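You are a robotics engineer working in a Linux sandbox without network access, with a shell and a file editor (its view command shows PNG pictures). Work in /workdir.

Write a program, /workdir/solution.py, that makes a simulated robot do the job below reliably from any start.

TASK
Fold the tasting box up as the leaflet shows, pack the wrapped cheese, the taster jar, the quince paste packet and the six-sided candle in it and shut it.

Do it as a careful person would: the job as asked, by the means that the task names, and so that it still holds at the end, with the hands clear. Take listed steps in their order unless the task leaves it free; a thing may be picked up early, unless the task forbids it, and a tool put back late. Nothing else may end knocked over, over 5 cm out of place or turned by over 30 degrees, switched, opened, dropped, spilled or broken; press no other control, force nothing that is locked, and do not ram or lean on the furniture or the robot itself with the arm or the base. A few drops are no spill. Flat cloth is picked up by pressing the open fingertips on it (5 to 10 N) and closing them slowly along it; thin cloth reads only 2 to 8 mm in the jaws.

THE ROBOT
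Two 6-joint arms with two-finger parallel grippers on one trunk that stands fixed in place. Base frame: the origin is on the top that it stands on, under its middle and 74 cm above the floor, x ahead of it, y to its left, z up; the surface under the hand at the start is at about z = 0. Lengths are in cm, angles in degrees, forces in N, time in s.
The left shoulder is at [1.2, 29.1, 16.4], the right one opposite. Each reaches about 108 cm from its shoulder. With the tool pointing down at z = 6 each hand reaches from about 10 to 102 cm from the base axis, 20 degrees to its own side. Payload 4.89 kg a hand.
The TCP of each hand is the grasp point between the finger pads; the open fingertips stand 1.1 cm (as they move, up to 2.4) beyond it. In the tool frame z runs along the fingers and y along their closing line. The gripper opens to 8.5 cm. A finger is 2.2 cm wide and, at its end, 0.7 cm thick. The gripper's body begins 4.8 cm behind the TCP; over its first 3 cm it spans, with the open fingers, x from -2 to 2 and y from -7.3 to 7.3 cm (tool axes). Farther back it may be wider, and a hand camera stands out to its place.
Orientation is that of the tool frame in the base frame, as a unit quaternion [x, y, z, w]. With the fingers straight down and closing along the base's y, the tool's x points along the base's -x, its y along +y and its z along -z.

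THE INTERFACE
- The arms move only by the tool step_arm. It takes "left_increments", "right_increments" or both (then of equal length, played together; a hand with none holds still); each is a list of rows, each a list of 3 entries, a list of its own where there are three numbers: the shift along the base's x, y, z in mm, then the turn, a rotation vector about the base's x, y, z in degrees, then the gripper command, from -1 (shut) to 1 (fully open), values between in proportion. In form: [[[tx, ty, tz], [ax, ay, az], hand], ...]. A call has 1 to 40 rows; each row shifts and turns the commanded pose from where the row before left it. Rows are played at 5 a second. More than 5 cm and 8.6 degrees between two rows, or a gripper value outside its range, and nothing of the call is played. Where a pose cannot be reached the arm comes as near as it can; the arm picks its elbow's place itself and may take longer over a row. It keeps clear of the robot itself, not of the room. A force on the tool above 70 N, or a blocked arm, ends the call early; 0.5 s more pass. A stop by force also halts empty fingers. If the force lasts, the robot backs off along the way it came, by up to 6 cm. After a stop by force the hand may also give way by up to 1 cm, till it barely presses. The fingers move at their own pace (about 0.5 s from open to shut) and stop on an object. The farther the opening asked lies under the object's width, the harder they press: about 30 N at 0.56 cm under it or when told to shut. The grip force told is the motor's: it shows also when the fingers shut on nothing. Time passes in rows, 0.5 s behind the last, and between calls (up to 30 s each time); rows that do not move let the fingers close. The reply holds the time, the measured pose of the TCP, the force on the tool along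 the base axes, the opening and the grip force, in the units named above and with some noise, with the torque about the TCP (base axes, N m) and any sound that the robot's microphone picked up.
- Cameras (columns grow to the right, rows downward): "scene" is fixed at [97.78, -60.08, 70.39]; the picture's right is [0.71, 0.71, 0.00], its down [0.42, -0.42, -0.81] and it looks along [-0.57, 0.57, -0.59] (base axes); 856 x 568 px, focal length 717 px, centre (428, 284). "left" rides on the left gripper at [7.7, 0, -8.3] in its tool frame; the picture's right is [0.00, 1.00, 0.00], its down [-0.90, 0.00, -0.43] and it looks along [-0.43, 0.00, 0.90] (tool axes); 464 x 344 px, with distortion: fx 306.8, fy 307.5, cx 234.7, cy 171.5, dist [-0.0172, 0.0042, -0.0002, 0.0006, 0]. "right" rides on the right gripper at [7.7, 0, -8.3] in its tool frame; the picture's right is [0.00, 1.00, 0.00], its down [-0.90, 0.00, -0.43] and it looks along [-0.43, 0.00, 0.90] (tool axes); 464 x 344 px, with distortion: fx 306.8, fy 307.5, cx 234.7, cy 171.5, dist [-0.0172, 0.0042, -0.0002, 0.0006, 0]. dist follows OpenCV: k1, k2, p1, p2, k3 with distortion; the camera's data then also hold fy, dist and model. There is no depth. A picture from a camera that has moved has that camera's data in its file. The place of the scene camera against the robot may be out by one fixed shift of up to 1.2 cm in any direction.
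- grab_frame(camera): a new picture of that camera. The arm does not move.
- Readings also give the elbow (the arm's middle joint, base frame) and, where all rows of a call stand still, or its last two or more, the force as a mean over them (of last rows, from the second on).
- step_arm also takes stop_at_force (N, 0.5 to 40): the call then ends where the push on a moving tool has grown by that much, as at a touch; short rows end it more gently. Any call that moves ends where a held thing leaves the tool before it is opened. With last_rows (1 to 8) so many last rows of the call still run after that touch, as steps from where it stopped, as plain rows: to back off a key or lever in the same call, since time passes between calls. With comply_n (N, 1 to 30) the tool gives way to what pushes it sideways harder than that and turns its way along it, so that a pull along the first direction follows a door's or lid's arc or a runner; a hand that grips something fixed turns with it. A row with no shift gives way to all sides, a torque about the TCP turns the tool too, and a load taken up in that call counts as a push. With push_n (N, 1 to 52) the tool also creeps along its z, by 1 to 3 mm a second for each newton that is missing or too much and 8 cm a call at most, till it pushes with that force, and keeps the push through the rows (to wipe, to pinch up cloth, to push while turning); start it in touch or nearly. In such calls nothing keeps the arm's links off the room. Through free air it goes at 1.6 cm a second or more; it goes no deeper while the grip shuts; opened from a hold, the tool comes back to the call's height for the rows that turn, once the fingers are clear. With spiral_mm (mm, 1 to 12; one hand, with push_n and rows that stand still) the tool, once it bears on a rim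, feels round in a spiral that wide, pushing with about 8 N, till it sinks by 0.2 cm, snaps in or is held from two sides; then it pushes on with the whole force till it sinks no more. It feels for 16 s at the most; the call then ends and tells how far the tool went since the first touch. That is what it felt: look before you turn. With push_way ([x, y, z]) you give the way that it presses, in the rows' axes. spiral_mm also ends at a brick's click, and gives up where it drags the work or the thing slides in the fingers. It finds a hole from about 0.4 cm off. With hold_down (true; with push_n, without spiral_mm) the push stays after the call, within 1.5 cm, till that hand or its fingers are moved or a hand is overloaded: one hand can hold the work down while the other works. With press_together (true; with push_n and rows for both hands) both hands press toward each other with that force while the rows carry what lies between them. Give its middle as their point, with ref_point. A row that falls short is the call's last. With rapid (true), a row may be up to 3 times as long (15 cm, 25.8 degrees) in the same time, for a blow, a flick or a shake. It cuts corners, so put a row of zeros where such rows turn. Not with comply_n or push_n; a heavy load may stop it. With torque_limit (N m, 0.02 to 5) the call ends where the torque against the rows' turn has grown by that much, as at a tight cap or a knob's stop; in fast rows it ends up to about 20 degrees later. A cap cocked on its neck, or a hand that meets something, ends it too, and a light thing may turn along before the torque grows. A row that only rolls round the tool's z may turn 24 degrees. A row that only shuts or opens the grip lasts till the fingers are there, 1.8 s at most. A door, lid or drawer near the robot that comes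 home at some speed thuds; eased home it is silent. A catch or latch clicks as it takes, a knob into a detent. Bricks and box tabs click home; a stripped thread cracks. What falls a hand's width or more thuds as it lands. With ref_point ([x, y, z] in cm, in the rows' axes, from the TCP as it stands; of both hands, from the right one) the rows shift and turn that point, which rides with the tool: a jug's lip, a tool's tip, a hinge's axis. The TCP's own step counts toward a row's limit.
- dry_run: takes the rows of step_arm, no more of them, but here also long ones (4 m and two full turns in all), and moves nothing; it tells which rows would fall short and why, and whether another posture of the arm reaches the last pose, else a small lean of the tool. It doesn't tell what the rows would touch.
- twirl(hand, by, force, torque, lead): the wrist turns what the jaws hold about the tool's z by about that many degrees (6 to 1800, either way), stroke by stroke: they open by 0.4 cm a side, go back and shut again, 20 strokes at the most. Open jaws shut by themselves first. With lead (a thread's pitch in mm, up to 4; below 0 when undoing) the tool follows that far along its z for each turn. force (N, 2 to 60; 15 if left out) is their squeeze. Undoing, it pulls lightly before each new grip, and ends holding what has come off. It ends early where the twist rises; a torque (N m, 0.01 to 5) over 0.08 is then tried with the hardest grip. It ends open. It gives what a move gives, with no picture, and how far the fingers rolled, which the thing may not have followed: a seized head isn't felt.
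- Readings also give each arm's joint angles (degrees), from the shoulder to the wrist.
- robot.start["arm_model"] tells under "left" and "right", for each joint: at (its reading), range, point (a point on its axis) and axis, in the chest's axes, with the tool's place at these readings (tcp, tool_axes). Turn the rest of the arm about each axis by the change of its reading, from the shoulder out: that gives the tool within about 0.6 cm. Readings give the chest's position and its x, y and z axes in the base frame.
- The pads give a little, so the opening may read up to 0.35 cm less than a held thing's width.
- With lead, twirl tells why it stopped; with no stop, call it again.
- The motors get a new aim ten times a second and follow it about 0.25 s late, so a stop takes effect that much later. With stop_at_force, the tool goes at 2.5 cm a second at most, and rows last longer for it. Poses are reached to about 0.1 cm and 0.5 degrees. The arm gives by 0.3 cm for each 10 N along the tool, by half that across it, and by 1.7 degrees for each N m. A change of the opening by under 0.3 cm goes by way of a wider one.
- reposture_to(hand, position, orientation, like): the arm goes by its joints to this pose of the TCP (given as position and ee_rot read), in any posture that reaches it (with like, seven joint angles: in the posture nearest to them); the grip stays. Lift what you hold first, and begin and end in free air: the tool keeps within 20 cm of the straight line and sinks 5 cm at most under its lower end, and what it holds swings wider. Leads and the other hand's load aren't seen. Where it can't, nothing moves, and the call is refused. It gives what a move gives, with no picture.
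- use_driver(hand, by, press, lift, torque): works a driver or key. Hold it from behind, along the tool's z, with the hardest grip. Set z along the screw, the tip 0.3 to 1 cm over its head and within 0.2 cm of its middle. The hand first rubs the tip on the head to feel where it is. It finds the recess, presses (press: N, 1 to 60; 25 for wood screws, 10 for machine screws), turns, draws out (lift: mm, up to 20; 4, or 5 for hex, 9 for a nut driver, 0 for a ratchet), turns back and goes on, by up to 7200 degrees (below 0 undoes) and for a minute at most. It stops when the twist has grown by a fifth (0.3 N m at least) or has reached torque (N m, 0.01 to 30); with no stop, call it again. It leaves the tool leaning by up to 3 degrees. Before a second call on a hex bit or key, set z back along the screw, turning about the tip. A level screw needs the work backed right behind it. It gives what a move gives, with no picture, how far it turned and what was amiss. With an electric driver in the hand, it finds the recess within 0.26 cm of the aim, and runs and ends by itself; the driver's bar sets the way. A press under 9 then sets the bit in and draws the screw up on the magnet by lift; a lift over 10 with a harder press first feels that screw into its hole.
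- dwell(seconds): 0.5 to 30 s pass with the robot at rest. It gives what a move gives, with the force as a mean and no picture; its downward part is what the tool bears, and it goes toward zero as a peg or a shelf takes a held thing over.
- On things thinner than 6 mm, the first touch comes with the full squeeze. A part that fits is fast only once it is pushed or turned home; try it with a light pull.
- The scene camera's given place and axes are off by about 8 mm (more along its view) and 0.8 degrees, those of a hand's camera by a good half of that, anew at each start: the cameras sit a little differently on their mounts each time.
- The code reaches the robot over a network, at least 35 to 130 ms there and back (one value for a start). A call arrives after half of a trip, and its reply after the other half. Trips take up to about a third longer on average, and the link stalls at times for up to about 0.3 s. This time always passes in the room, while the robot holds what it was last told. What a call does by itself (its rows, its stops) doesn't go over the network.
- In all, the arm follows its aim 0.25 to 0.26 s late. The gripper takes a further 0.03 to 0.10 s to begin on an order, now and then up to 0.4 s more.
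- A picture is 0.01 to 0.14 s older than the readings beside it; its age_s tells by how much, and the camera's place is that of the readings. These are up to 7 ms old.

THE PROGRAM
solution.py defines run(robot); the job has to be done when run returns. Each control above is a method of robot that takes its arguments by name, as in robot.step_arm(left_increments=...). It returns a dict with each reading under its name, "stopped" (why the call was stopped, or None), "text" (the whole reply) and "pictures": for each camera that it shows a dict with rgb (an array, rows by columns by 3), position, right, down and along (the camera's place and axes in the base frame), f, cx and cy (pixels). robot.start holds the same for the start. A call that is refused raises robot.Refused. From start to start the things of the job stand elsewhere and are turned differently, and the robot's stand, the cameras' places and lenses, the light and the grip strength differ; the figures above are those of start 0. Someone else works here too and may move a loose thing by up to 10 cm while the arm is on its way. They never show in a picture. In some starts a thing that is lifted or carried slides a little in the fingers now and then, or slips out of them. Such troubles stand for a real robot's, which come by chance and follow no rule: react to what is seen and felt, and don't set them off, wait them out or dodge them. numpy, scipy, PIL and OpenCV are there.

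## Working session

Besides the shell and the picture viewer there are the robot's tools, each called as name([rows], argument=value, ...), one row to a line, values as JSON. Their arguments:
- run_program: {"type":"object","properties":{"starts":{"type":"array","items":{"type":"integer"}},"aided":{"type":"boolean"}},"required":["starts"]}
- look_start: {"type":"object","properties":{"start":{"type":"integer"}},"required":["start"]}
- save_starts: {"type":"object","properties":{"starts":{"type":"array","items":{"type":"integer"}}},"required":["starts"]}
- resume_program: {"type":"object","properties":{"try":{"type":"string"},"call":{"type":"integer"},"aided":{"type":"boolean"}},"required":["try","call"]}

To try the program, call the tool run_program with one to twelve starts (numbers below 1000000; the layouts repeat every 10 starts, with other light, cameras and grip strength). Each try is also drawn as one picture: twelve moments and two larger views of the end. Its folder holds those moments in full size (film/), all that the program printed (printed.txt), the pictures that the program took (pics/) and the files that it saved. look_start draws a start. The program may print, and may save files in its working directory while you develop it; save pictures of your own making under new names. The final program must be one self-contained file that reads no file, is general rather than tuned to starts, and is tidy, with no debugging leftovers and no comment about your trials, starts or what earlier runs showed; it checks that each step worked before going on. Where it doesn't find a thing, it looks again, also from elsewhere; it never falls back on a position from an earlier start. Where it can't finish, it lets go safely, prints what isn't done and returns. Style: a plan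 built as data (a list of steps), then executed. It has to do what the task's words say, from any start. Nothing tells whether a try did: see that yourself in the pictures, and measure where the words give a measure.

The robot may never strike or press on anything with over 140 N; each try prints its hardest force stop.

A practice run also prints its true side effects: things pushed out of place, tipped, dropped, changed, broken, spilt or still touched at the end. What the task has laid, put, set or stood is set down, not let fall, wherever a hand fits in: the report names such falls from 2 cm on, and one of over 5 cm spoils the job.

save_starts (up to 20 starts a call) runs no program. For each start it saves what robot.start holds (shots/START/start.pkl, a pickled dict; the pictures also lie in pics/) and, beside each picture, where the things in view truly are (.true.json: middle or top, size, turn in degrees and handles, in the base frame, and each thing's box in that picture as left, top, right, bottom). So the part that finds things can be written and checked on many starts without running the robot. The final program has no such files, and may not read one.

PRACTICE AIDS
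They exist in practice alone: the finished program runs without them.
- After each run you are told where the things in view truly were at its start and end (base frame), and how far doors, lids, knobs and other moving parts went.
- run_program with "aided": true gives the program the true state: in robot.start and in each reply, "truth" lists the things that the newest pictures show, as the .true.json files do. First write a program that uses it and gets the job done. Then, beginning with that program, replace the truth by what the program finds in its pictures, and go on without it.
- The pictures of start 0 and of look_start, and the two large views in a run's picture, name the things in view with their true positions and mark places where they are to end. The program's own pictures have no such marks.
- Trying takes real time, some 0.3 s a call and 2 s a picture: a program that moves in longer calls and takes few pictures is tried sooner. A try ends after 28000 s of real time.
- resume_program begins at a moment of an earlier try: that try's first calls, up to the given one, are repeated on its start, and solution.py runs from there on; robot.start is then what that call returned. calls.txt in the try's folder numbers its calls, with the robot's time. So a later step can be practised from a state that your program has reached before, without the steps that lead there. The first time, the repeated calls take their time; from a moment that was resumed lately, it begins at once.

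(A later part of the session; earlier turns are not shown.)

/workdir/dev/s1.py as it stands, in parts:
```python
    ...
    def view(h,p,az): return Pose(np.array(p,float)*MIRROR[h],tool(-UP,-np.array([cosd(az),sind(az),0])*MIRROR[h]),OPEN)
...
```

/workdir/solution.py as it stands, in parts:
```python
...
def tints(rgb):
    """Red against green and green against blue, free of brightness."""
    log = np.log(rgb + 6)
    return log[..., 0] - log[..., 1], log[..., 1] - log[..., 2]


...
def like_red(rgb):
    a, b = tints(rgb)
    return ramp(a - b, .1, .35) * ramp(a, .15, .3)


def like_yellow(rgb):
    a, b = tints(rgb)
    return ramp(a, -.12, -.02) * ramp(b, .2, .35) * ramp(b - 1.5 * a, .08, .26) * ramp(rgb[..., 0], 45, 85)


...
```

run_program(starts=[110,111,112,113,114,115,116,117,118,119], aided=false)

```text
start 110: the program ran to its end; ended at 1141 s after 597 calls; force stops 0; side effects: none; picture: runs/061_start110/film.png
truly, at the start (base frame, cm): tasting box middle [50.6, -12.3, 0.2], turned -15.0 degrees; tasting box inside top [50.6, -12.2, 0.3], turned -15.0 degrees; taster jar middle [40.3, -36.4, 1.6], turned -117.0 degrees; quince paste packet middle [24.7, -26.8, 1.2], turned -24.0 degrees; six-sided candle middle [31.4, 38.2, 1.3], turned 139.0 degrees; tasting box back wall middle [53.8, -0.4, 0.2], turned to -0.0 degrees (shut 90.0, open 0.0); tasting box right back ear middle [65.2, -3.5, 0.2], turned to 0.0 degrees (shut 90.0, open 0.0); tasting box right side middle [62.0, -15.4, 0.2], turned to -0.0 degrees (shut 90.0, open 0.0); tasting box lid middle [56.8, 11.0, 0.2], turned to 0.0 degrees (shut 90.0, open 0.0); tasting box left back ear middle [42.4, 2.6, 0.2], turned to 0.0 degrees (shut 90.0, open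 0.0); tasting box right lid wing middle [67.3, 8.5, 0.2], turned to 0.0 degrees (shut 90.0, open 0.0); tasting box left side middle [39.2, -9.3, 0.2], turned to 0.0 degrees (shut 90.0, open 0.0); tasting box right front ear middle [58.8, -27.2, 0.2], turned to -0.0 degrees (shut 90.0, open 0.0); tasting box inner wall middle [45.9, -30.0, 0.2], turned to -0.0 degrees (shut 90.0, open 0.0); tasting box left lid wing middle [46.5, 14.1, 0.2], turned to 0.0 degrees (shut 90.0, open 0.0); tasting box wall top middle [46.6, -27.1, 0.2], turned to -0.0 degrees (shut 90.0, open 0.0)
truly, at the end (base frame, cm): tasting box middle [40.8, -1.9, 0.2], turned -163.0 degrees; tasting box lid middle [41.0, -2.6, 5.2], turned to 93.8 degrees (shut 90.0, open 0.0); tasting box back wall middle [43.6, -11.3, 2.8], turned to 87.7 degrees (shut 90.0, open 0.0); tasting box wall top middle [38.1, 7.0, 5.5], turned to 80.2 degrees (shut 90.0, open 0.0); tasting box right lid wing middle [32.7, -4.8, 3.1], turned to 93.6 degrees (shut 90.0, open 0.0); tasting box left lid wing middle [49.1, 0.2, 3.1], turned to 94.1 degrees (shut 90.0, open 0.0); tasting box right side middle [32.1, -4.5, 2.8], turned to 90.8 degrees (shut 90.0, open 0.0); tasting box front wall middle [38.0, 7.4, 2.8], turned to 89.6 degrees (shut 90.0, open 0.0); tasting box left side middle [49.6, 0.7, 2.8], turned to 90.0 degrees (shut 90.0, open 0.0); tasting box inner wall middle [38.2, 6.7, 3.0], turned to 98.9 degrees (shut 90.0, open 0.0); tasting box lid flap middle [38.4, 6.2, 2.8], turned to 86.0 degrees (shut 90.0, open 0.0); leaflet middle [16.3, 1.0, 13.3], turned 89.0 degrees
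truly, parts that move: tasting box back wall turns from 90 (shut) to 0 (open) degrees: -0 at the start, -3.4 to 90.5 on the way, 87.7 at the end; tasting box right back ear turns from 90 (shut) to 0 (open) degrees: 0 at the start, -78.8 to 168.6 on the way, 89.5 at the end; tasting box right side turns from 90 (shut) to 0 (open) degrees: -0 at the start, -0 to 161.5 on the way, 90.8 at the end; tasting box lid turns from 90 (shut) to 0 (open) degrees: 0 at the start, -3.4 to 93.8 on the way, 93.8 at the end; tasting box left back ear turns from 90 (shut) to 0 (open) degrees: 0 at the start, -78.9 to 168.5 on the way, 89.5 at the end; tasting box right lid wing turns from 90 (shut) to 0 (open) degrees: 0 at the start, 0 to 167.4 on the way, 93.6 at the end; tasting box left side turns from 90 (shut) to 0 (open) degrees: 0 at the start, 0 to 161.3 on the way, 90 at the end; tasting box right front ear turns from 90 (shut) to 0 (open) degrees: -0 at the start, -78.9 to 151.1 on the way, 89.6 at the end

start 111: the program ran to its end; ended at 1272 s after 652 calls; force stops 0; side effects: none; picture: runs/061_start111/film.png
truly, at the start (base frame, cm): tasting box middle [52.5, -8.8, 0.2], turned 4.0 degrees; wrapped cheese middle [42.9, -44.1, 1.4], turned -136.0 degrees; tasting box inside top [52.5, -8.7, 0.3], turned 4.0 degrees; taster jar middle [34.4, -40.1, 1.6], turned -14.0 degrees; quince paste packet middle [45.2, -35.8, 1.2], turned 4.0 degrees; six-sided candle middle [39.9, 36.2, 1.3], turned 111.0 degrees; tasting box left front ear middle [41.6, -21.9, 0.2], turned to -0.0 degrees (shut 90.0, open 0.0); tasting box back wall middle [51.6, 3.5, 0.2], turned to -0.0 degrees (shut 90.0, open 0.0); tasting box right back ear middle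 [63.4, 4.2, 0.2], turned to 0.0 degrees (shut 90.0, open 0.0); tasting box inner wall middle [53.8, -27.1, 0.2], turned to -0.0 degrees (shut 90.0, open 0.0); tasting box wall top middle [53.6, -24.1, 0.2], turned to -0.0 degrees (shut 90.0, open 0.0); tasting box lid middle [50.8, 15.2, 0.2], turned to 0.0 degrees (shut 90.0, open 0.0); tasting box front wall middle [53.4, -21.1, 0.2], turned to -0.0 degrees (shut 90.0, open 0.0); tasting box right lid wing middle [61.5, 16.3, 0.2], turned to 0.0 degrees (shut 90.0, open 0.0); tasting box right side middle [64.3, -8.0, 0.2], turned to -0.0 degrees (shut 90.0, open 0.0); tasting box left side middle [40.7, -9.7, 0.2], turned to 0.0 degrees (shut 90.0, open 0.0)
truly, at the end (base frame, cm): tasting box middle [52.0, 20.1, 0.2], turned -23.0 degrees; tasting box lid middle [52.2, 20.7, 5.1], turned to 94.3 degrees (shut 90.0, open 0.0); tasting box back wall middle [55.8, 29.0, 2.8], turned to 87.8 degrees (shut 90.0, open 0.0); tasting box wall top middle [48.3, 11.5, 5.5], turned to 81.2 degrees (shut 90.0, open 0.0); tasting box left lid wing middle [44.2, 23.9, 3.0], turned to 92.7 degrees (shut 90.0, open 0.0); tasting box right lid wing middle [60.0, 17.0, 3.0], turned to 92.4 degrees (shut 90.0, open 0.0); tasting box left side middle [43.6, 23.7, 2.8], turned to 91.3 degrees (shut 90.0, open 0.0); tasting box right side middle [60.4, 16.4, 2.8], turned to 89.7 degrees (shut 90.0, open 0.0); tasting box front wall middle [48.1, 11.2, 2.8], turned to 89.5 degrees (shut 90.0, open 0.0); tasting box inner wall middle [48.4, 11.8, 2.9], turned to 98.0 degrees (shut 90.0, open 0.0); tasting box lid flap middle [48.6, 12.3, 2.6], turned to 85.5 degrees (shut 90.0, open 0.0); leaflet middle [16.5, -2.3, 13.3], turned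 89.0 degrees
truly, parts that move: tasting box left front ear turns from 90 (shut) to 0 (open) degrees: -0 at the start, -78.1 to 150.9 on the way, 89.6 at the end; tasting box back wall turns from 90 (shut) to 0 (open) degrees: -0 at the start, -0.4 to 90.5 on the way, 87.8 at the end; tasting box right back ear turns from 90 (shut) to 0 (open) degrees: 0 at the start, -78.9 to 168.2 on the way, 89.5 at the end; tasting box inner wall turns from 90 (shut) to 0 (open) degrees: -0 at the start, -0 to 109.6 on the way, 98 at the end; tasting box wall top turns from 90 (shut) to 0 (open) degrees: -0 at the start, -0.1 to 97.1 on the way, 81.2 at the end; tasting box lid turns from 90 (shut) to 0 (open) degrees: 0 at the start, -2.6 to 94.3 on the way, 94.3 at the end; tasting box front wall turns from 90 (shut) to 0 (open) degrees: -0 at the start, -0 to 90.4 on the way, 89.5 at the end; tasting box right lid wing turns from 90 (shut) to 0 (open) degrees: 0 at the start, 0 to 167.5 on the way, 92.4 at the end

start 112: the program ran to its end; ended at 1095 s after 586 calls; force stops 0; side effects: none; picture: runs/061_start112/film.png
truly, at the start (base frame, cm): tasting box middle [27.6, 7.6, 0.2], turned 33.0 degrees; wrapped cheese middle [22.3, -38.8, 1.4], turned -104.0 degrees; tasting box inside top [27.5, 7.7, 0.3], turned 33.0 degrees; six-sided candle middle [30.0, 39.7, 1.3], turned -102.0 degrees; tasting box right front ear middle [44.1, 3.8, 0.2], turned to -0.0 degrees (shut 90.0, open 0.0); tasting box right side middle [37.4, 14.1, 0.2], turned to 0.0 degrees (shut 90.0, open 0.0); tasting box inner wall middle [37.6, -7.7, 0.2], turned to -0.0 degrees (shut 90.0, open 0.0); tasting box wall top middle [36.0, -5.2, 0.2], turned to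 -0.0 degrees (shut 90.0, open 0.0); tasting box front wall middle [34.3, -2.7, 0.2], turned to -0.0 degrees (shut 90.0, open 0.0); tasting box right back ear middle [30.7, 24.3, 0.2], turned to 0.0 degrees (shut 90.0, open 0.0)
truly, at the end (base frame, cm): tasting box middle [32.0, -9.1, 0.2], turned -61.0 degrees; tasting box wall top middle [23.8, -13.7, 5.5], turned to 80.6 degrees (shut 90.0, open 0.0); tasting box front wall middle [23.5, -13.8, 2.8], turned to 89.5 degrees (shut 90.0, open 0.0); tasting box inner wall middle [24.1, -13.5, 3.0], turned to 98.5 degrees (shut 90.0, open 0.0); tasting box lid middle [32.6, -8.8, 5.2], turned to 94.1 degrees (shut 90.0, open 0.0); tasting box back wall middle [40.5, -4.4, 2.8], turned to 87.7 degrees (shut 90.0, open 0.0); tasting box left lid wing middle [28.2, -1.4, 3.1], turned to 93.7 degrees (shut 90.0, open 0.0); tasting box right lid wing middle [36.5, -16.4, 3.1], turned to 92.5 degrees (shut 90.0, open 0.0); tasting box left side middle [27.5, -1.2, 2.8], turned to 91.3 degrees (shut 90.0, open 0.0); tasting box right side middle [36.4, -17.1, 2.8], turned to 89.8 degrees (shut 90.0, open 0.0); leaflet middle [-16.0, 6.1, 13.3], turned 90.0 degrees
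truly, parts that move: tasting box right front ear turns from 90 (shut) to 0 (open) degrees: -0 at the start, -78.8 to 150.5 on the way, 89.6 at the end; tasting box right side turns from 90 (shut) to 0 (open) degrees: 0 at the start, 0 to 161.5 on the way, 89.8 at the end; tasting box inner wall turns from 90 (shut) to 0 (open) degrees: -0 at the start, -0 to 109.6 on the way, 98.5 at the end; tasting box wall top turns from 90 (shut) to 0 (open) degrees: -0 at the start, -0 to 97.7 on the way, 80.6 at the end; tasting box front wall turns from 90 (shut) to 0 (open) degrees: -0 at the start, -0 to 90.7 on the way, 89.5 at the end; tasting box right back ear turns from 90 (shut) to 0 (open) degrees: 0 at the start, -78.9 to 167.8 on the way, 89.5 at the end; tasting box left side turns from 90 (shut) to 0 (open) degrees: 0 at the start, 0 to 161 on the way, 91.3 at the end; tasting box left front ear turns from 90 (shut) to 0 (open) degrees: -0 at the start, -78.2 to 152.2 on the way, 89.6 at the end

start 113: the program ran to its end; ended at 1216 s after 600 calls; force stops 0; side effects: none; picture: runs/061_start113/film.png
truly, at the start (base frame, cm): tasting box middle [18.3, 2.4, 0.2], turned -25.0 degrees; wrapped cheese middle [27.7, -22.2, 1.4], turned 81.0 degrees; tasting box inside top [18.4, 2.5, 0.3], turned -25.0 degrees; taster jar middle [13.2, -24.8, 1.6], turned -134.0 degrees; six-sided candle middle [20.2, 42.8, 1.3], turned 27.0 degrees; tasting box right lid wing middle [38.5, 19.9, 0.2], turned to 0.0 degrees (shut 90.0, open 0.0); tasting box right back ear middle [34.2, 8.4, 0.2], turned to 0.0 degrees (shut 90.0, open 0.0); tasting box right side middle [29.0, -2.7, 0.2], turned to 0.0 degrees (shut 90.0, open 0.0); tasting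 box lid middle [28.6, 24.2, 0.2], turned to -0.0 degrees (shut 90.0, open 0.0)
truly, at the end (base frame, cm): tasting box middle [21.2, -10.9, 0.2], turned -60.0 degrees; tasting box wall top middle [13.1, -15.6, 5.5], turned to 81.2 degrees (shut 90.0, open 0.0); tasting box front wall middle [12.8, -15.7, 2.8], turned to 89.5 degrees (shut 90.0, open 0.0); tasting box inner wall middle [13.5, -15.4, 2.9], turned to 98.0 degrees (shut 90.0, open 0.0); tasting box lid flap middle [13.8, -15.1, 3.3], turned to 87.5 degrees (shut 90.0, open 0.0); tasting box lid middle [21.8, -10.5, 5.5], turned to 92.2 degrees (shut 90.0, open 0.0); tasting box back wall middle [29.7, -6.0, 2.8], turned to 87.7 degrees (shut 90.0, open 0.0); tasting box right lid wing middle [25.8, -18.1, 3.4], turned to 92.9 degrees (shut 90.0, open 0.0); tasting box left side middle [16.7, -3.0, 2.8], turned to 91.3 degrees (shut 90.0, open 0.0); tasting box right side middle [25.8, -18.8, 2.8], turned to 89.8 degrees (shut 90.0, open 0.0); leaflet middle [-22.0, 11.9, 13.3], turned 94.0 degrees
truly, parts that move: tasting box right lid wing turns from 90 (shut) to 0 (open) degrees: 0 at the start, 0 to 167.8 on the way, 92.9 at the end; tasting box right back ear turns from 90 (shut) to 0 (open) degrees: 0 at the start, -78.2 to 167.9 on the way, 90 at the end; tasting box right side turns from 90 (shut) to 0 (open) degrees: 0 at the start, 0 to 161 on the way, 89.8 at the end; tasting box lid turns from 90 (shut) to 0 (open) degrees: -0 at the start, -3.8 to 92.2 on the way, 92.2 at the end; tasting box front wall turns from 90 (shut) to 0 (open) degrees: -0 at the start, -0 to 90 on the way, 89.5 at the end; tasting box wall top turns from 90 (shut) to 0 (open) degrees: -0 at the start, -0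 to 97.2 on the way, 81.2 at the end; tasting box inner wall turns from 90 (shut) to 0 (open) degrees: -0 at the start, -0 to 109.4 on the way, 98 at the end; tasting box left front ear turns from 90 (shut) to 0 (open) degrees: -0 at the start, -78.9 to 153.2 on the way, 89.6 at the end

start 114: the program ran to its end; ended at 1186 s after 630 calls; force stops 1, the hardest at 70 N; side effects: none; picture: runs/061_start114/film.png
truly, at the start (base frame, cm): tasting box middle [21.7, 0.8, 0.2], turned 25.0 degrees; wrapped cheese middle [28.5, -25.4, 1.4], turned -63.0 degrees; tasting box inside top [21.6, 1.0, 0.3], turned 25.0 degrees; taster jar middle [16.9, -22.3, 1.6], turned -96.0 degrees; quince paste packet middle [19.6, -33.7, 1.2], turned -4.0 degrees; six-sided candle middle [29.9, 50.5, 1.3], turned 105.0 degrees
truly, at the end (base frame, cm): tasting box middle [26.0, -12.1, 0.2], turned -64.0 degrees; tasting box wall top middle [17.6, -16.2, 5.5], turned to 81.5 degrees (shut 90.0, open 0.0); tasting box front wall middle [17.3, -16.3, 2.8], turned to 89.5 degrees (shut 90.0, open 0.0); tasting box inner wall middle [17.9, -16.0, 2.9], turned to 97.7 degrees (shut 90.0, open 0.0); tasting box lid middle [26.7, -11.8, 5.2], turned to 93.6 degrees (shut 90.0, open 0.0); tasting box left lid wing middle [22.7, -4.2, 3.1], turned to 93.7 degrees (shut 90.0, open 0.0); tasting box left side middle [22.1, -3.9, 2.8], turned to 91.3 degrees (shut 90.0, open 0.0); tasting box right lid wing middle [30.1, -19.7, 3.1], turned to 92.4 degrees (shut 90.0, open 0.0); tasting box right side middle [30.0, -20.4, 2.8], turned to 89.9 degrees (shut 90.0, open 0.0); tasting box left back ear middle [31.7, -2.6, 2.7], turned to 90.1 degrees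 (shut 90.0, open 0.0); tasting box back wall middle [34.8, -7.9, 2.8], turned to 87.7 degrees (shut 90.0, open 0.0)
truly, parts that move: tasting box left side turns from 90 (shut) to 0 (open) degrees: 0 at the start, -0.1 to 161 on the way, 91.3 at the end; tasting box back wall turns from 90 (shut) to 0 (open) degrees: -0 at the start, -1.3 to 90.5 on the way, 87.7 at the end; tasting box left back ear turns from 90 (shut) to 0 (open) degrees: 0 at the start, -78.2 to 168.8 on the way, 90.1 at the end; tasting box right side turns from 90 (shut) to 0 (open) degrees: 0 at the start, 0 to 161.5 on the way, 89.9 at the end; tasting box front wall turns from 90 (shut) to 0 (open) degrees: -0 at the start, -0 to 90.5 on the way, 89.5 at the end; tasting box left front ear turns from 90 (shut) to 0 (open) degrees: -0 at the start, -78.2 to 151.9 on the way, 89.6 at the end; tasting box right back ear turns from 90 (shut) to 0 (open) degrees: 0 at the start, -78.9 to 170 on the way, 89.7 at the end; tasting box wall top turns from 90 (shut) to 0 (open) degrees: -0 at the start, -0 to 97.9 on the way, 81.5 at the end
fold up the left wing: stopped in row 4 (left hand): the force on the tool passed its limit at 70 N (the readings are from after the stop); the commanded pose is now the measured one
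pack the candle: the candle is not in the fingers

start 115: the program ran to its end; ended at 1125 s after 588 calls; force stops 0; side effects: none; picture: runs/061_start115/film.png
truly, at the start (base frame, cm): tasting box middle [48.5, -5.1, 0.2], turned 3.0 degrees; wrapped cheese middle [56.2, -30.7, 1.4], turned 122.0 degrees; tasting box inside top [48.5, -4.9, 0.3], turned 3.0 degrees; taster jar middle [33.1, -33.2, 1.6], turned -99.0 degrees; quince paste packet middle [25.3, -18.0, 1.2], turned -149.0 degrees; six-sided candle middle [61.3, 30.1, 1.3], turned 149.0 degrees; tasting box right back ear middle [59.6, 7.8, 0.2], turned to 0.0 degrees (shut 90.0, open 0.0); tasting box right lid wing middle [57.8, 20.0, 0.2], turned to 0.0 degrees (shut 90.0, open 0.0); tasting box right front ear middle [61.0, -16.6, 0.2], turned to -0.0 degrees (shut 90.0, open 0.0); tasting box inner wall middle [49.6, -23.3, 0.2], turned to -0.0 degrees (shut 90.0, open 0.0); tasting box wall top middle [49.4, -20.4, 0.2], turned to -0.0 degrees (shut 90.0, open 0.0); tasting box back wall middle [47.8, 7.2, 0.2], turned to -0.0 degrees (shut 90.0, open 0.0); tasting box lid middle [47.1, 19.0, 0.2], turned to 0.0 degrees (shut 90.0, open 0.0); tasting box right side middle [60.3, -4.4, 0.2], turned to 0.0 degrees (shut 90.0, open 0.0); tasting box front wall middle [49.2, -17.4, 0.2], turned to -0.0 degrees (shut 90.0, open 0.0); tasting box lid flap middle [46.4, 30.3, 0.2], turned to 0.0 degrees (shut 90.0, open 0.0)
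truly, at the end (base frame, cm): tasting box middle [40.2, -10.4, 0.2], turned -164.0 degrees; tasting box lid middle [40.4, -11.1, 5.2], turned to 94.0 degrees (shut 90.0, open 0.0); tasting box back wall middle [42.8, -19.8, 2.8], turned to 87.7 degrees (shut 90.0, open 0.0); tasting box wall top middle [37.6, -1.4, 5.5], turned to 80.7 degrees (shut 90.0, open 0.0); tasting box right lid wing middle [32.0, -13.2, 3.1], turned to 92.0 degrees (shut 90.0, open 0.0); tasting box left lid wing middle [48.5, -8.5, 3.1], turned to 93.6 degrees (shut 90.0, open 0.0); tasting box right side middle [31.4, -12.9, 2.8], turned to 89.9 degrees (shut 90.0, open 0.0); tasting box left side middle [49.0, -8.0, 2.8], turned to 90.1 degrees (shut 90.0, open 0.0); tasting box front wall middle [37.6, -1.1, 2.8], turned to 89.5 degrees (shut 90.0, open 0.0); tasting box inner wall middle [37.7, -1.8, 3.0], turned to 98.5 degrees (shut 90.0, open 0.0); tasting box lid flap middle [37.9, -2.2, 2.7], turned to 85.9 degrees (shut 90.0, open 0.0); leaflet middle [18.3, 14.0, 13.3], turned 87.0 degrees
truly, parts that move: tasting box right back ear turns from 90 (shut) to 0 (open) degrees: 0 at the start, -78.9 to 169.5 on the way, 89.5 at the end; tasting box right lid wing turns from 90 (shut) to 0 (open) degrees: 0 at the start, 0 to 167.6 on the way, 92 at the end; tasting box right front ear turns from 90 (shut) to 0 (open) degrees: -0 at the start, -78.9 to 151.9 on the way, 89.6 at the end; tasting box inner wall turns from 90 (shut) to 0 (open) degrees: -0 at the start, -0 to 109.8 on the way, 98.5 at the end; tasting box wall top turns from 90 (shut) to 0 (open) degrees: -0 at the start, -0 to 97.6 on the way, 80.7 at the end; tasting box back wall turns from 90 (shut) to 0 (open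) degrees: -0 at the start, -0.4 to 90.5 on the way, 87.7 at the end; tasting box lid turns from 90 (shut) to 0 (open) degrees: 0 at the start, -2.8 to 94 on the way, 94 at the end; tasting box right side turns from 90 (shut) to 0 (open) degrees: 0 at the start, 0 to 161.4 on the way, 89.9 at the end
pack the jar: the jar is not in the fingers

start 116: the program ran to its end; ended at 964 s after 524 calls; force stops 0; side effects: none; picture: runs/061_start116/film.png
truly, at the start (base frame, cm): tasting box middle [24.5, 4.2, 0.2], turned 14.0 degrees; wrapped cheese middle [32.6, -22.5, 1.4], turned 180.0 degrees; tasting box inside top [24.4, 4.4, 0.3], turned 14.0 degrees; six-sided candle middle [31.3, 57.7, 1.3], turned -137.0 degrees; tasting box right back ear middle [33.0, 18.9, 0.2], turned to 0.0 degrees (shut 90.0, open 0.0); tasting box right lid wing middle [29.1, 30.6, 0.2], turned to 0.0 degrees (shut 90.0, open 0.0); tasting box right side middle [35.9, 7.0, 0.2], turned to 0.0 degrees (shut 90.0, open 0.0); tasting box right front ear middle [38.8, -4.9, 0.2], turned to -0.0 degrees (shut 90.0, open 0.0); tasting box inner wall middle [28.8, -13.5, 0.2], turned to -0.0 degrees (shut 90.0, open 0.0); tasting box wall top middle [28.1, -10.7, 0.2], turned to -0.0 degrees (shut 90.0, open 0.0)
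truly, at the end (base frame, cm): tasting box middle [26.6, -5.8, 0.2], turned -57.0 degrees; tasting box wall top middle [18.8, -10.9, 5.5], turned to 90.4 degrees (shut 90.0, open 0.0); tasting box lid middle [27.2, -5.4, 5.2], turned to 93.6 degrees (shut 90.0, open 0.0); tasting box back wall middle [34.8, -0.5, 2.8], turned to 87.7 degrees (shut 90.0, open 0.0); tasting box front wall middle [18.5, -11.1, 2.8], turned to 89.5 degrees (shut 90.0, open 0.0); tasting box inner wall middle [19.1, -10.7, 2.8], turned to 88.9 degrees (shut 90.0, open 0.0); tasting box lid flap middle [19.5, -10.5, 2.8], turned to 86.1 degrees (shut 90.0, open 0.0); tasting box right back ear middle [37.8, -5.9, 2.8], turned to 89.5 degrees (shut 90.0, open 0.0); tasting box left lid wing middle [22.3, 1.6, 3.1], turned to 93.3 degrees (shut 90.0, open 0.0); tasting box right lid wing middle [31.7, -12.8, 3.1], turned to 91.9 degrees (shut 90.0, open 0.0); tasting box left side middle [21.7, 1.8, 2.8], turned to 91.3 degrees (shut 90.0, open 0.0); tasting box right side middle [31.6, -13.5, 2.8], turned to 90.1 degrees (shut 90.0, open 0.0); leaflet middle [-17.4, 9.3, 13.3], turned 95.0 degrees
truly, parts that move: tasting box right back ear turns from 90 (shut) to 0 (open) degrees: 0 at the start, -78.9 to 168.5 on the way, 89.5 at the end; tasting box right lid wing turns from 90 (shut) to 0 (open) degrees: 0 at the start, 0 to 165.5 on the way, 91.9 at the end; tasting box right side turns from 90 (shut) to 0 (open) degrees: 0 at the start, 0 to 161.4 on the way, 90.1 at the end; tasting box right front ear turns from 90 (shut) to 0 (open) degrees: -0 at the start, -78.9 to 153.1 on the way, 89.6 at the end; tasting box inner wall turns from 90 (shut) to 0 (open) degrees: -0 at the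 start, -0 to 109.4 on the way, 88.9 at the end; tasting box wall top turns from 90 (shut) to 0 (open) degrees: -0 at the start, -0 to 97.4 on the way, 90.4 at the end; tasting box left front ear turns from 90 (shut) to 0 (open) degrees: -0 at the start, -78.3 to 152.1 on the way, 89.6 at the end; tasting box left side turns from 90 (shut) to 0 (open) degrees: 0 at the start, 0 to 161 on the way, 91.3 at the end

start 117: the program ran to its end; ended at 1045 s after 576 calls; force stops 0; side effects: none; picture: runs/061_start117/film.png
truly, at the start (base frame, cm): tasting box middle [21.0, 2.1, 0.2], turned -20.0 degrees; tasting box inside top [21.1, 2.2, 0.3], turned -20.0 degrees; quince paste packet middle [27.2, -20.8, 1.2], turned 144.0 degrees; six-sided candle middle [30.4, 44.6, 1.3], turned 129.0 degrees; tasting box right lid wing middle [39.4, 21.5, 0.2], turned to 0.0 degrees (shut 90.0, open 0.0); tasting box right back ear middle [36.3, 9.6, 0.2], turned to 0.0 degrees (shut 90.0, open 0.0); tasting box lid middle [29.2, 24.8, 0.2], turned to 0.0 degrees (shut 90.0, open 0.0); tasting box lid flap middle [33.0, 35.5, 0.2], turned to 0.0 degrees (shut 90.0, open 0.0); tasting box right side middle [32.1, -1.9, 0.2], turned to 0.0 degrees (shut 90.0, open 0.0); tasting box back wall middle [25.2, 13.7, 0.2], turned to -0.0 degrees (shut 90.0, open 0.0)
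truly, at the end (base frame, cm): tasting box middle [25.6, -10.5, 0.2], turned -62.0 degrees; tasting box wall top middle [17.4, -14.8, 5.5], turned to 80.7 degrees (shut 90.0, open 0.0); tasting box front wall middle [17.1, -15.0, 2.8], turned to 89.5 degrees (shut 90.0, open 0.0); tasting box inner wall middle [17.7, -14.7, 3.0], turned to 98.4 degrees (shut 90.0, open 0.0); tasting box lid flap middle [18.1, -14.5, 3.0], turned to 86.7 degrees (shut 90.0, open 0.0); tasting box lid middle [26.2, -10.1, 5.3], turned to 93.1 degrees (shut 90.0, open 0.0); tasting box back wall middle [34.3, -5.9, 2.8], turned to 87.7 degrees (shut 90.0, open 0.0); tasting box left lid wing middle [21.9, -2.7, 3.2], turned to 93.4 degrees (shut 90.0, open 0.0); tasting box right lid wing middle [30.0, -17.9, 3.2], turned to 92.7 degrees (shut 90.0, open 0.0); tasting box left side middle [21.4, -2.4, 2.8], turned to 91.2 degrees (shut 90.0, open 0.0); tasting box right side middle [29.9, -18.6, 2.8], turned to 90.1 degrees (shut 90.0, open 0.0); leaflet middle [-20.4, 14.0, 13.3], turned 93.0 degrees
truly, parts that move: tasting box right lid wing turns from 90 (shut) to 0 (open) degrees: 0 at the start, 0 to 167.1 on the way, 92.7 at the end; tasting box right back ear turns from 90 (shut) to 0 (open) degrees: 0 at the start, -78.9 to 167.9 on the way, 89.5 at the end; tasting box lid turns from 90 (shut) to 0 (open) degrees: 0 at the start, -2.8 to 93.1 on the way, 93.1 at the end; tasting box lid flap turns from 90 (shut) to 0 (open) degrees: 0 at the start, 0 to 116.9 on the way, 86.7 at the end; tasting box right side turns from 90 (shut) to 0 (open) degrees: 0 at the start, 0 to 161.3 on the way, 90.1 at the end; tasting box back wall turns from 90 (shut) to 0 (open) degrees: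 -0 at the start, -0.2 to 90.5 on the way, 87.7 at the end; tasting box left front ear turns from 90 (shut) to 0 (open) degrees: -0 at the start, -78.5 to 152.6 on the way, 89.6 at the end; tasting box front wall turns from 90 (shut) to 0 (open) degrees: -0 at the start, -0 to 90.6 on the way, 89.5 at the end

start 118: the program ran to its end; ended at 1376 s after 685 calls; force stops 1, the hardest at 70 N; side effects: none; picture: runs/061_start118/film.png
truly, at the start (base frame, cm): tasting box middle [11.6, 24.3, 0.2], turned -179.0 degrees; wrapped cheese middle [0.9, 61.5, 1.4], turned 66.0 degrees; tasting box inside top [11.6, 24.2, 0.3], turned -179.0 degrees; taster jar middle [32.3, 39.2, 1.6], turned -58.0 degrees; quince paste packet middle [20.7, 59.7, 1.2], turned 12.0 degrees; six-sided candle middle [2.9, -24.9, 1.3], turned 41.0 degrees; leaflet middle [39.9, 3.7, 13.3], turned -87.0 degrees; tasting box left lid wing middle [22.8, 0.1, 0.2], turned to 0.0 degrees (shut 90.0, open 0.0); tasting box left back ear middle [23.6, 12.3, 0.2], turned to 0.0 degrees (shut 90.0, open 0.0); tasting box left side middle [23.4, 24.6, 0.2], turned to 0.0 degrees (shut 90.0, open 0.0); tasting box lid middle [12.0, 0.2, 0.2], turned to 0.0 degrees (shut 90.0, open 0.0); tasting box back wall middle [11.8, 12.0, 0.2], turned to -0.0 degrees (shut 90.0, open 0.0); tasting box lid flap middle [12.2, -11.1, 0.2], turned to 0.0 degrees (shut 90.0, open 0.0)
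truly, at the end (base frame, cm): tasting box inside top [24.9, -28.4, 0.3], turned -95.0 degrees; tasting box wall top middle [15.4, -27.5, 5.5], turned to 80.7 degrees (shut 90.0, open 0.0); tasting box front wall middle [15.1, -27.4, 2.8], turned to 89.5 degrees (shut 90.0, open 0.0); tasting box inner wall middle [15.8, -27.5, 3.0], turned to 98.4 degrees (shut 90.0, open 0.0); tasting box lid flap middle [16.2, -27.5, 2.8], turned to 86.2 degrees (shut 90.0, open 0.0); tasting box lid middle [25.4, -28.4, 5.2], turned to 93.7 degrees (shut 90.0, open 0.0); tasting box left lid wing middle [25.9, -19.8, 3.1], turned to 92.6 degrees (shut 90.0, open 0.0); tasting box left side middle [25.6, -19.2, 2.8], turned to 89.8 degrees (shut 90.0, open 0.0); tasting box right side middle [23.8, -37.4, 2.8], turned to 89.9 degrees (shut 90.0, open 0.0); tasting box back wall middle [34.4, -29.3, 2.8], turned to 87.7 degrees (shut 90.0, open 0.0); leaflet middle [39.9, 3.7, 13.3], turned -87.0 degrees
truly, parts that move: tasting box left lid wing turns from 90 (shut) to 0 (open) degrees: 0 at the start, 0 to 167.2 on the way, 92.6 at the end; tasting box left back ear turns from 90 (shut) to 0 (open) degrees: 0 at the start, -78.9 to 167.9 on the way, 89.6 at the end; tasting box left side turns from 90 (shut) to 0 (open) degrees: 0 at the start, 0 to 161.6 on the way, 89.8 at the end; tasting box lid turns from 90 (shut) to 0 (open) degrees: 0 at the start, -2.9 to 93.7 on the way, 93.7 at the end; tasting box back wall turns from 90 (shut) to 0 (open) degrees: -0 at the start, -2.3 to 90.5 on the way, 87.7 at the end; tasting box lid flap turns from 90 (shut) to 0 (open) degrees: 0 at the start, 0 to 122.5 on the way, 86.2 at the end; tasting box right side turns from 90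 (shut) to 0 (open) degrees: 0 at the start, 0 to 160.9 on the way, 89.9 at the end; tasting box right front ear turns from 90 (shut) to 0 (open) degrees: -0 at the start, -78 to 151.5 on the way, 89.6 at the end
fold up the right side: stopped in row 3 (left hand): the force on the tool passed its limit at 70 N (the readings are from after the stop); the commanded pose is now the measured one
pack the quince paste: the fingers came down on something by the quince paste

start 119: the program ran to its end; ended at 1178 s after 601 calls; force stops 0; side effects: none; picture: runs/061_start119/film.png
truly, at the start (base frame, cm): tasting box middle [48.8, -20.9, 0.2], turned -8.0 degrees; wrapped cheese middle [61.1, -45.7, 1.4], turned 150.0 degrees; tasting box inside top [48.9, -20.7, 0.3], turned -8.0 degrees; taster jar middle [45.6, -47.3, 1.6], turned 123.0 degrees; quince paste packet middle [27.1, -37.2, 1.2], turned 101.0 degrees; six-sided candle middle [38.6, 24.0, 1.3], turned -139.0 degrees; tasting box inner wall middle [46.4, -39.0, 0.2], turned to -0.0 degrees (shut 90.0, open 0.0); tasting box wall top middle [46.8, -36.1, 0.2], turned to -0.0 degrees (shut 90.0, open 0.0); leaflet middle [17.9, 1.4, 13.3], turned 89.0 degrees; tasting box left back ear middle [38.8, -7.2, 0.2], turned to 0.0 degrees (shut 90.0, open 0.0); tasting box front wall middle [47.2, -33.1, 0.2], turned to -0.0 degrees (shut 90.0, open 0.0); tasting box left lid wing middle [41.4, 4.8, 0.2], turned to 0.0 degrees (shut 90.0, open 0.0); tasting box left front ear middle [35.5, -31.5, 0.2], turned to -0.0 degrees (shut 90.0, open 0.0); tasting box back wall middle [50.5, -8.7, 0.2], turned to -0.0 degrees (shut 90.0, open 0.0); tasting box left side middle [37.1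, -19.3, 0.2], turned to 0.0 degrees (shut 90.0, open 0.0); tasting box right front ear middle [58.9, -34.6, 0.2], turned to -0.0 degrees (shut 90.0, open 0.0)
truly, at the end (base frame, cm): tasting box middle [43.0, -14.6, 0.2], turned -149.0 degrees; tasting box lid middle [43.4, -15.2, 5.2], turned to 93.8 degrees (shut 90.0, open 0.0); tasting box back wall middle [48.0, -23.0, 2.8], turned to 87.7 degrees (shut 90.0, open 0.0); tasting box wall top middle [38.3, -6.5, 5.5], turned to 80.5 degrees (shut 90.0, open 0.0); tasting box right lid wing middle [35.9, -19.3, 3.1], turned to 93.2 degrees (shut 90.0, open 0.0); tasting box left lid wing middle [50.7, -10.5, 3.1], turned to 92.7 degrees (shut 90.0, open 0.0); leaflet middle [18.5, 1.3, 13.3], turned 87.0 degrees; tasting box right side middle [35.2, -19.2, 2.8], turned to 90.0 degrees (shut 90.0, open 0.0); tasting box left side middle [50.9, -9.9, 2.8], turned to 90.2 degrees (shut 90.0, open 0.0); tasting box front wall middle [38.1, -6.2, 2.8], turned to 89.5 degrees (shut 90.0, open 0.0); tasting box inner wall middle [38.5, -6.8, 3.0], turned to 98.6 degrees (shut 90.0, open 0.0); tasting box lid flap middle [38.7, -7.2, 2.8], turned to 86.1 degrees (shut 90.0, open 0.0)
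truly, parts that move: tasting box inner wall turns from 90 (shut) to 0 (open) degrees: -0 at the start, -0 to 109.6 on the way, 98.6 at the end; tasting box wall top turns from 90 (shut) to 0 (open) degrees: -0 at the start, -0 to 97.9 on the way, 80.5 at the end; tasting box left back ear turns from 90 (shut) to 0 (open) degrees: 0 at the start, -77.1 to 168.9 on the way, 89.5 at the end; tasting box front wall turns from 90 (shut) to 0 (open) degrees: -0 at the start, -0 to 90.7 on the way, 89.5 at the end; tasting box left lid wing turns from 90 (shut) to 0 (open) degrees: 0 at the start, 0 to 166.8 on the way, 92.7 at the end; tasting box left front ear turns from 90 (shut) to 0 (open) degrees: -0 at the start, -77.1 to 150.9 on the way, 89.6 at the end; tasting box back wall turns from 90 (shut) to 0 (open) degrees: -0 at the start, -0.6 to 90.5 on the way, 87.7 at the end; tasting box left side turns from 90 (shut) to 0 (open) degrees: 0 at the start, 0 to 160.6 on the way, 90.2 at the end
pack the quince paste: the quince paste is not in the fingers
```

```bash
cd /workdir && md5sum solution.py runs/061_start11*/solution.py | awk '{print $1}' | sort | uniq -c; cat > dev/chk.py <<'E'
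"""For each run: the last picture that shows the open tray well, and the end view."""
exec(open("/workdir/dev/rec.py").read().split("\nif __name__")[0])
from PIL import Image, ImageDraw
runs=sys.argv[1:]; im=Image.new('RGB',(5*380,(len(runs)+4)//5*2*282))
for i,run in enumerate(runs):
    fs=sorted(glob.glob(f'/workdir/runs/{run}/pics/*.png'),key=lambda f:int(os.path.basename(f).split('_')[0])); fs=[f for f in fs if 'scene' not in f]
    sc=[]
    for f in fs[-30:]:
        I=cv2.imread(f)[...,::-1].astype('f4'); red=(like_red(I)>.8); yel=(like_yellow(I)>.8)&(tints(I)[1]>.75)
        sc.append((min(red.sum(),1500)>300 and yel.sum()>200, f, red.sum(), yel.sum()))
    good=[s for s in sc if s[0]] or sc; f=good[-1][1] if 'LAST' in os.environ else max(good[-6:],key=lambda s:min(s[2],2*s[3]))[1]
    I=Image.open(f).convert('RGB').resize((380,282)); ImageDraw.Draw(I).text((4,4),run+' '+os.path.basename(f)+' of '+os.path.basename(fs[-1]),fill=(255,255,0)); im.paste(I,(i%5*380,i//5*564))
    F=Image.open(f'/workdir/runs/{run}/film.png').convert('RGB').crop((18,600,621,1000)).resize((380,282)); im.paste(F,(i%5*380,i//5*564+282))
im.save('/workdir/v/a.png')
E
python3 dev/chk.py $(cd runs; ls -d 061_start11*)
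```

```text
     11 3dd0166a75eba147b2376e0eaa8728a1
```

View /workdir/v/a.png

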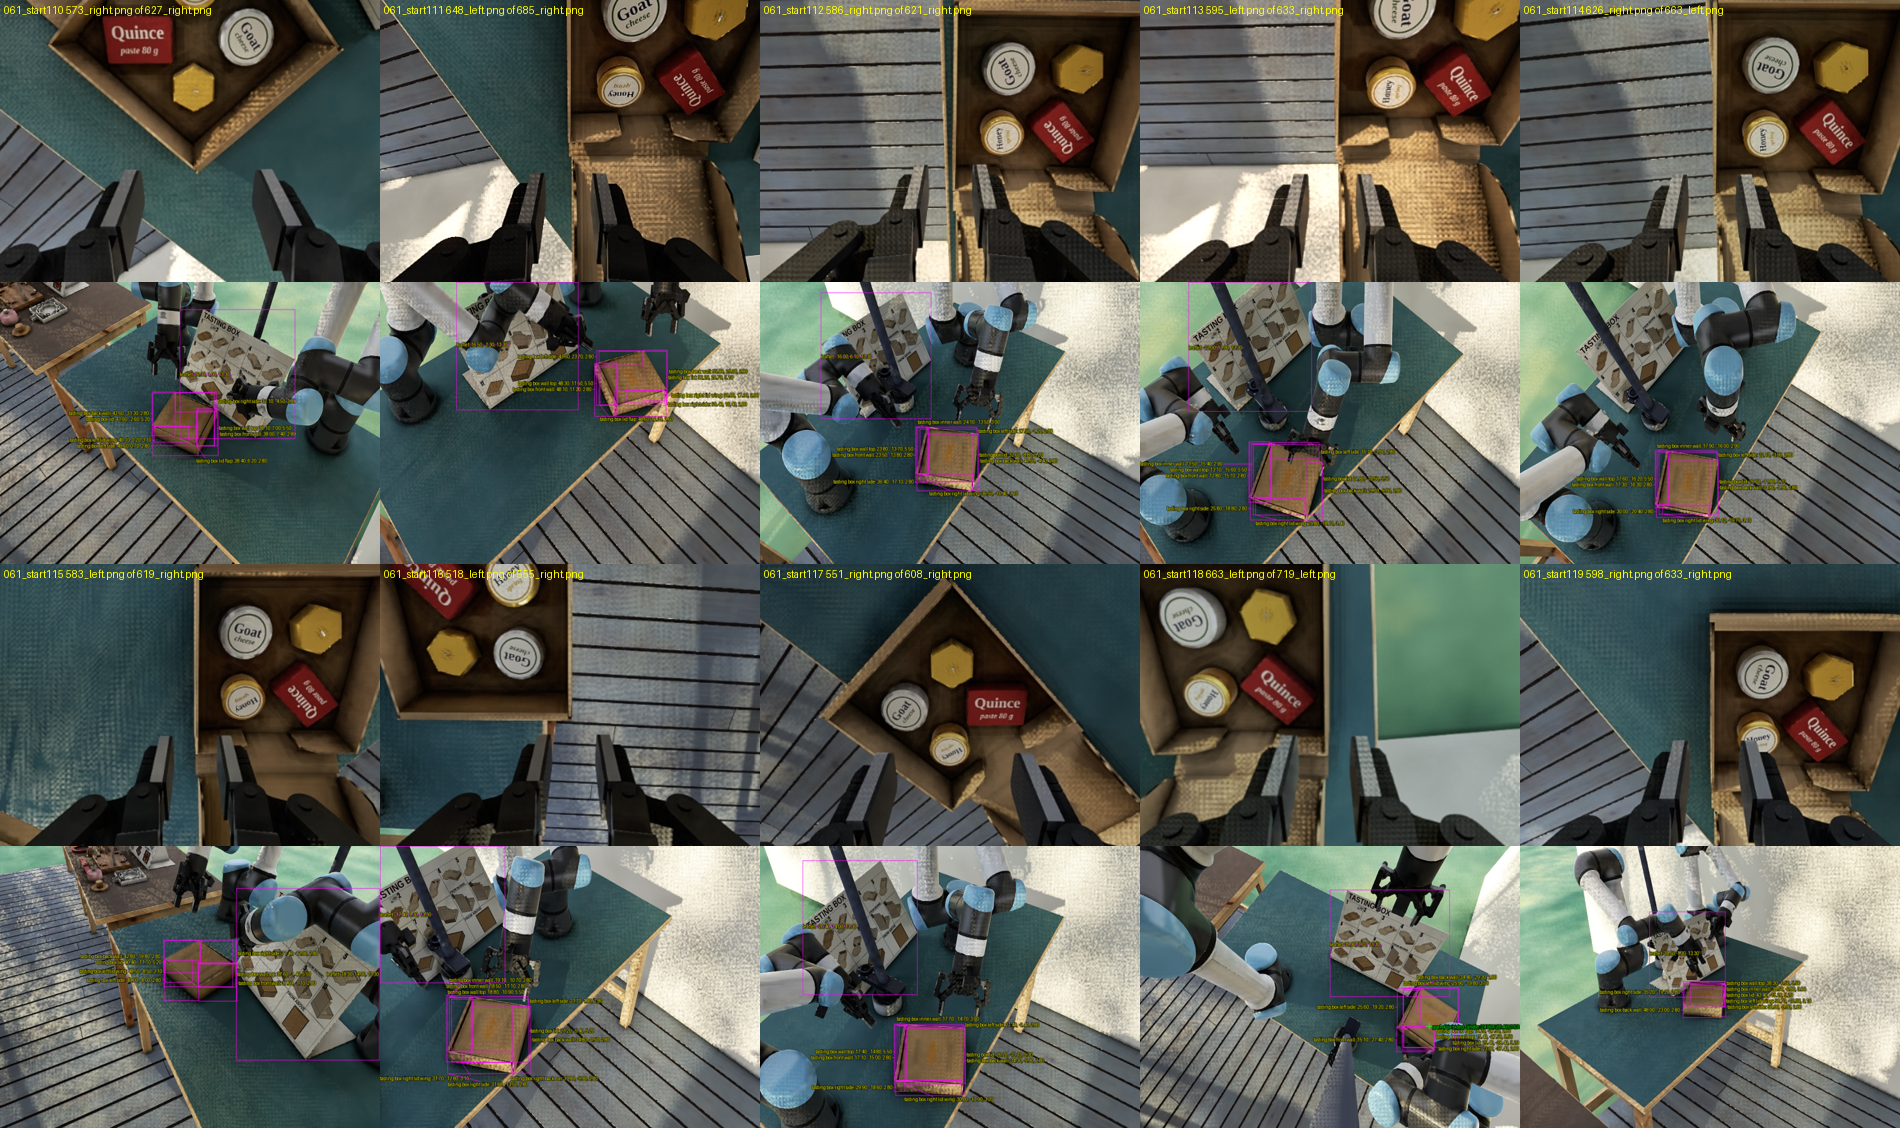

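```bash
cd /workdir; md5sum solution.py /tmp/final_b.py; python3 -m py_compile solution.py && echo compiles; ls runs/061_start110; ls runs/061_start110/pics | grep png | tail -40; cat runs/061_start110/printed.txt | tail -40
```

```text
3dd0166a75eba147b2376e0eaa8728a1  solution.py
3dd0166a75eba147b2376e0eaa8728a1  /tmp/final_b.py
compiles
calls.txt
film
film.png
pics
printed.txt
solution.py
505_right.png
506_scene.png
509_left.png
520_left.png
521_left.png
522_right.png
523_scene.png
526_right.png
537_right.png
538_left.png
539_right.png
540_scene.png
543_left.png
554_left.png
555_left.png
556_right.png
557_scene.png
560_right.png
571_right.png
572_left.png
573_right.png
574_scene.png
577_left.png
578_right.png
579_scene.png
587_left.png
588_right.png
589_scene.png
591_left.png
592_right.png
593_scene.png
601_left.png
602_right.png
603_scene.png
606_left.png
607_right.png
608_scene.png
626_left.png
627_right.png
628_scene.png
```

```bash
cd /workdir; python3 -c "
from PIL import Image, ImageDraw
import glob
names=['574_scene','579_scene','589_scene','593_scene','603_scene','628_scene']
W,H=856,568
m=Image.new('RGB',(W*2,H*3))
for i,n in enumerate(names):
    im=Image.open(f'runs/061_start110/pics/{n}.png').convert('RGB')
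    ImageDraw.Draw(im).text((5,5),n,fill=(255,0,0))
    m.paste(im,((i%2)*W,(i//2)*H))
m.save('v/check110.png')
names=['571_right','572_left','573_right','577_left','578_right','587_left','588_right','591_left','592_right']
W,H=464,344
m=Image.new('RGB',(W*3,H*3))
for i,n in enumerate(names):
    im=Image.open(f'runs/061_start110/pics/{n}.png').convert('RGB')
    ImageDraw.Draw(im).text((5,5),n,fill=(255,0,0))
    m.paste(im,((i%3)*W,(i//3)*H))
m.save('v/check110h.png')
"
```

```text
(no output)
```

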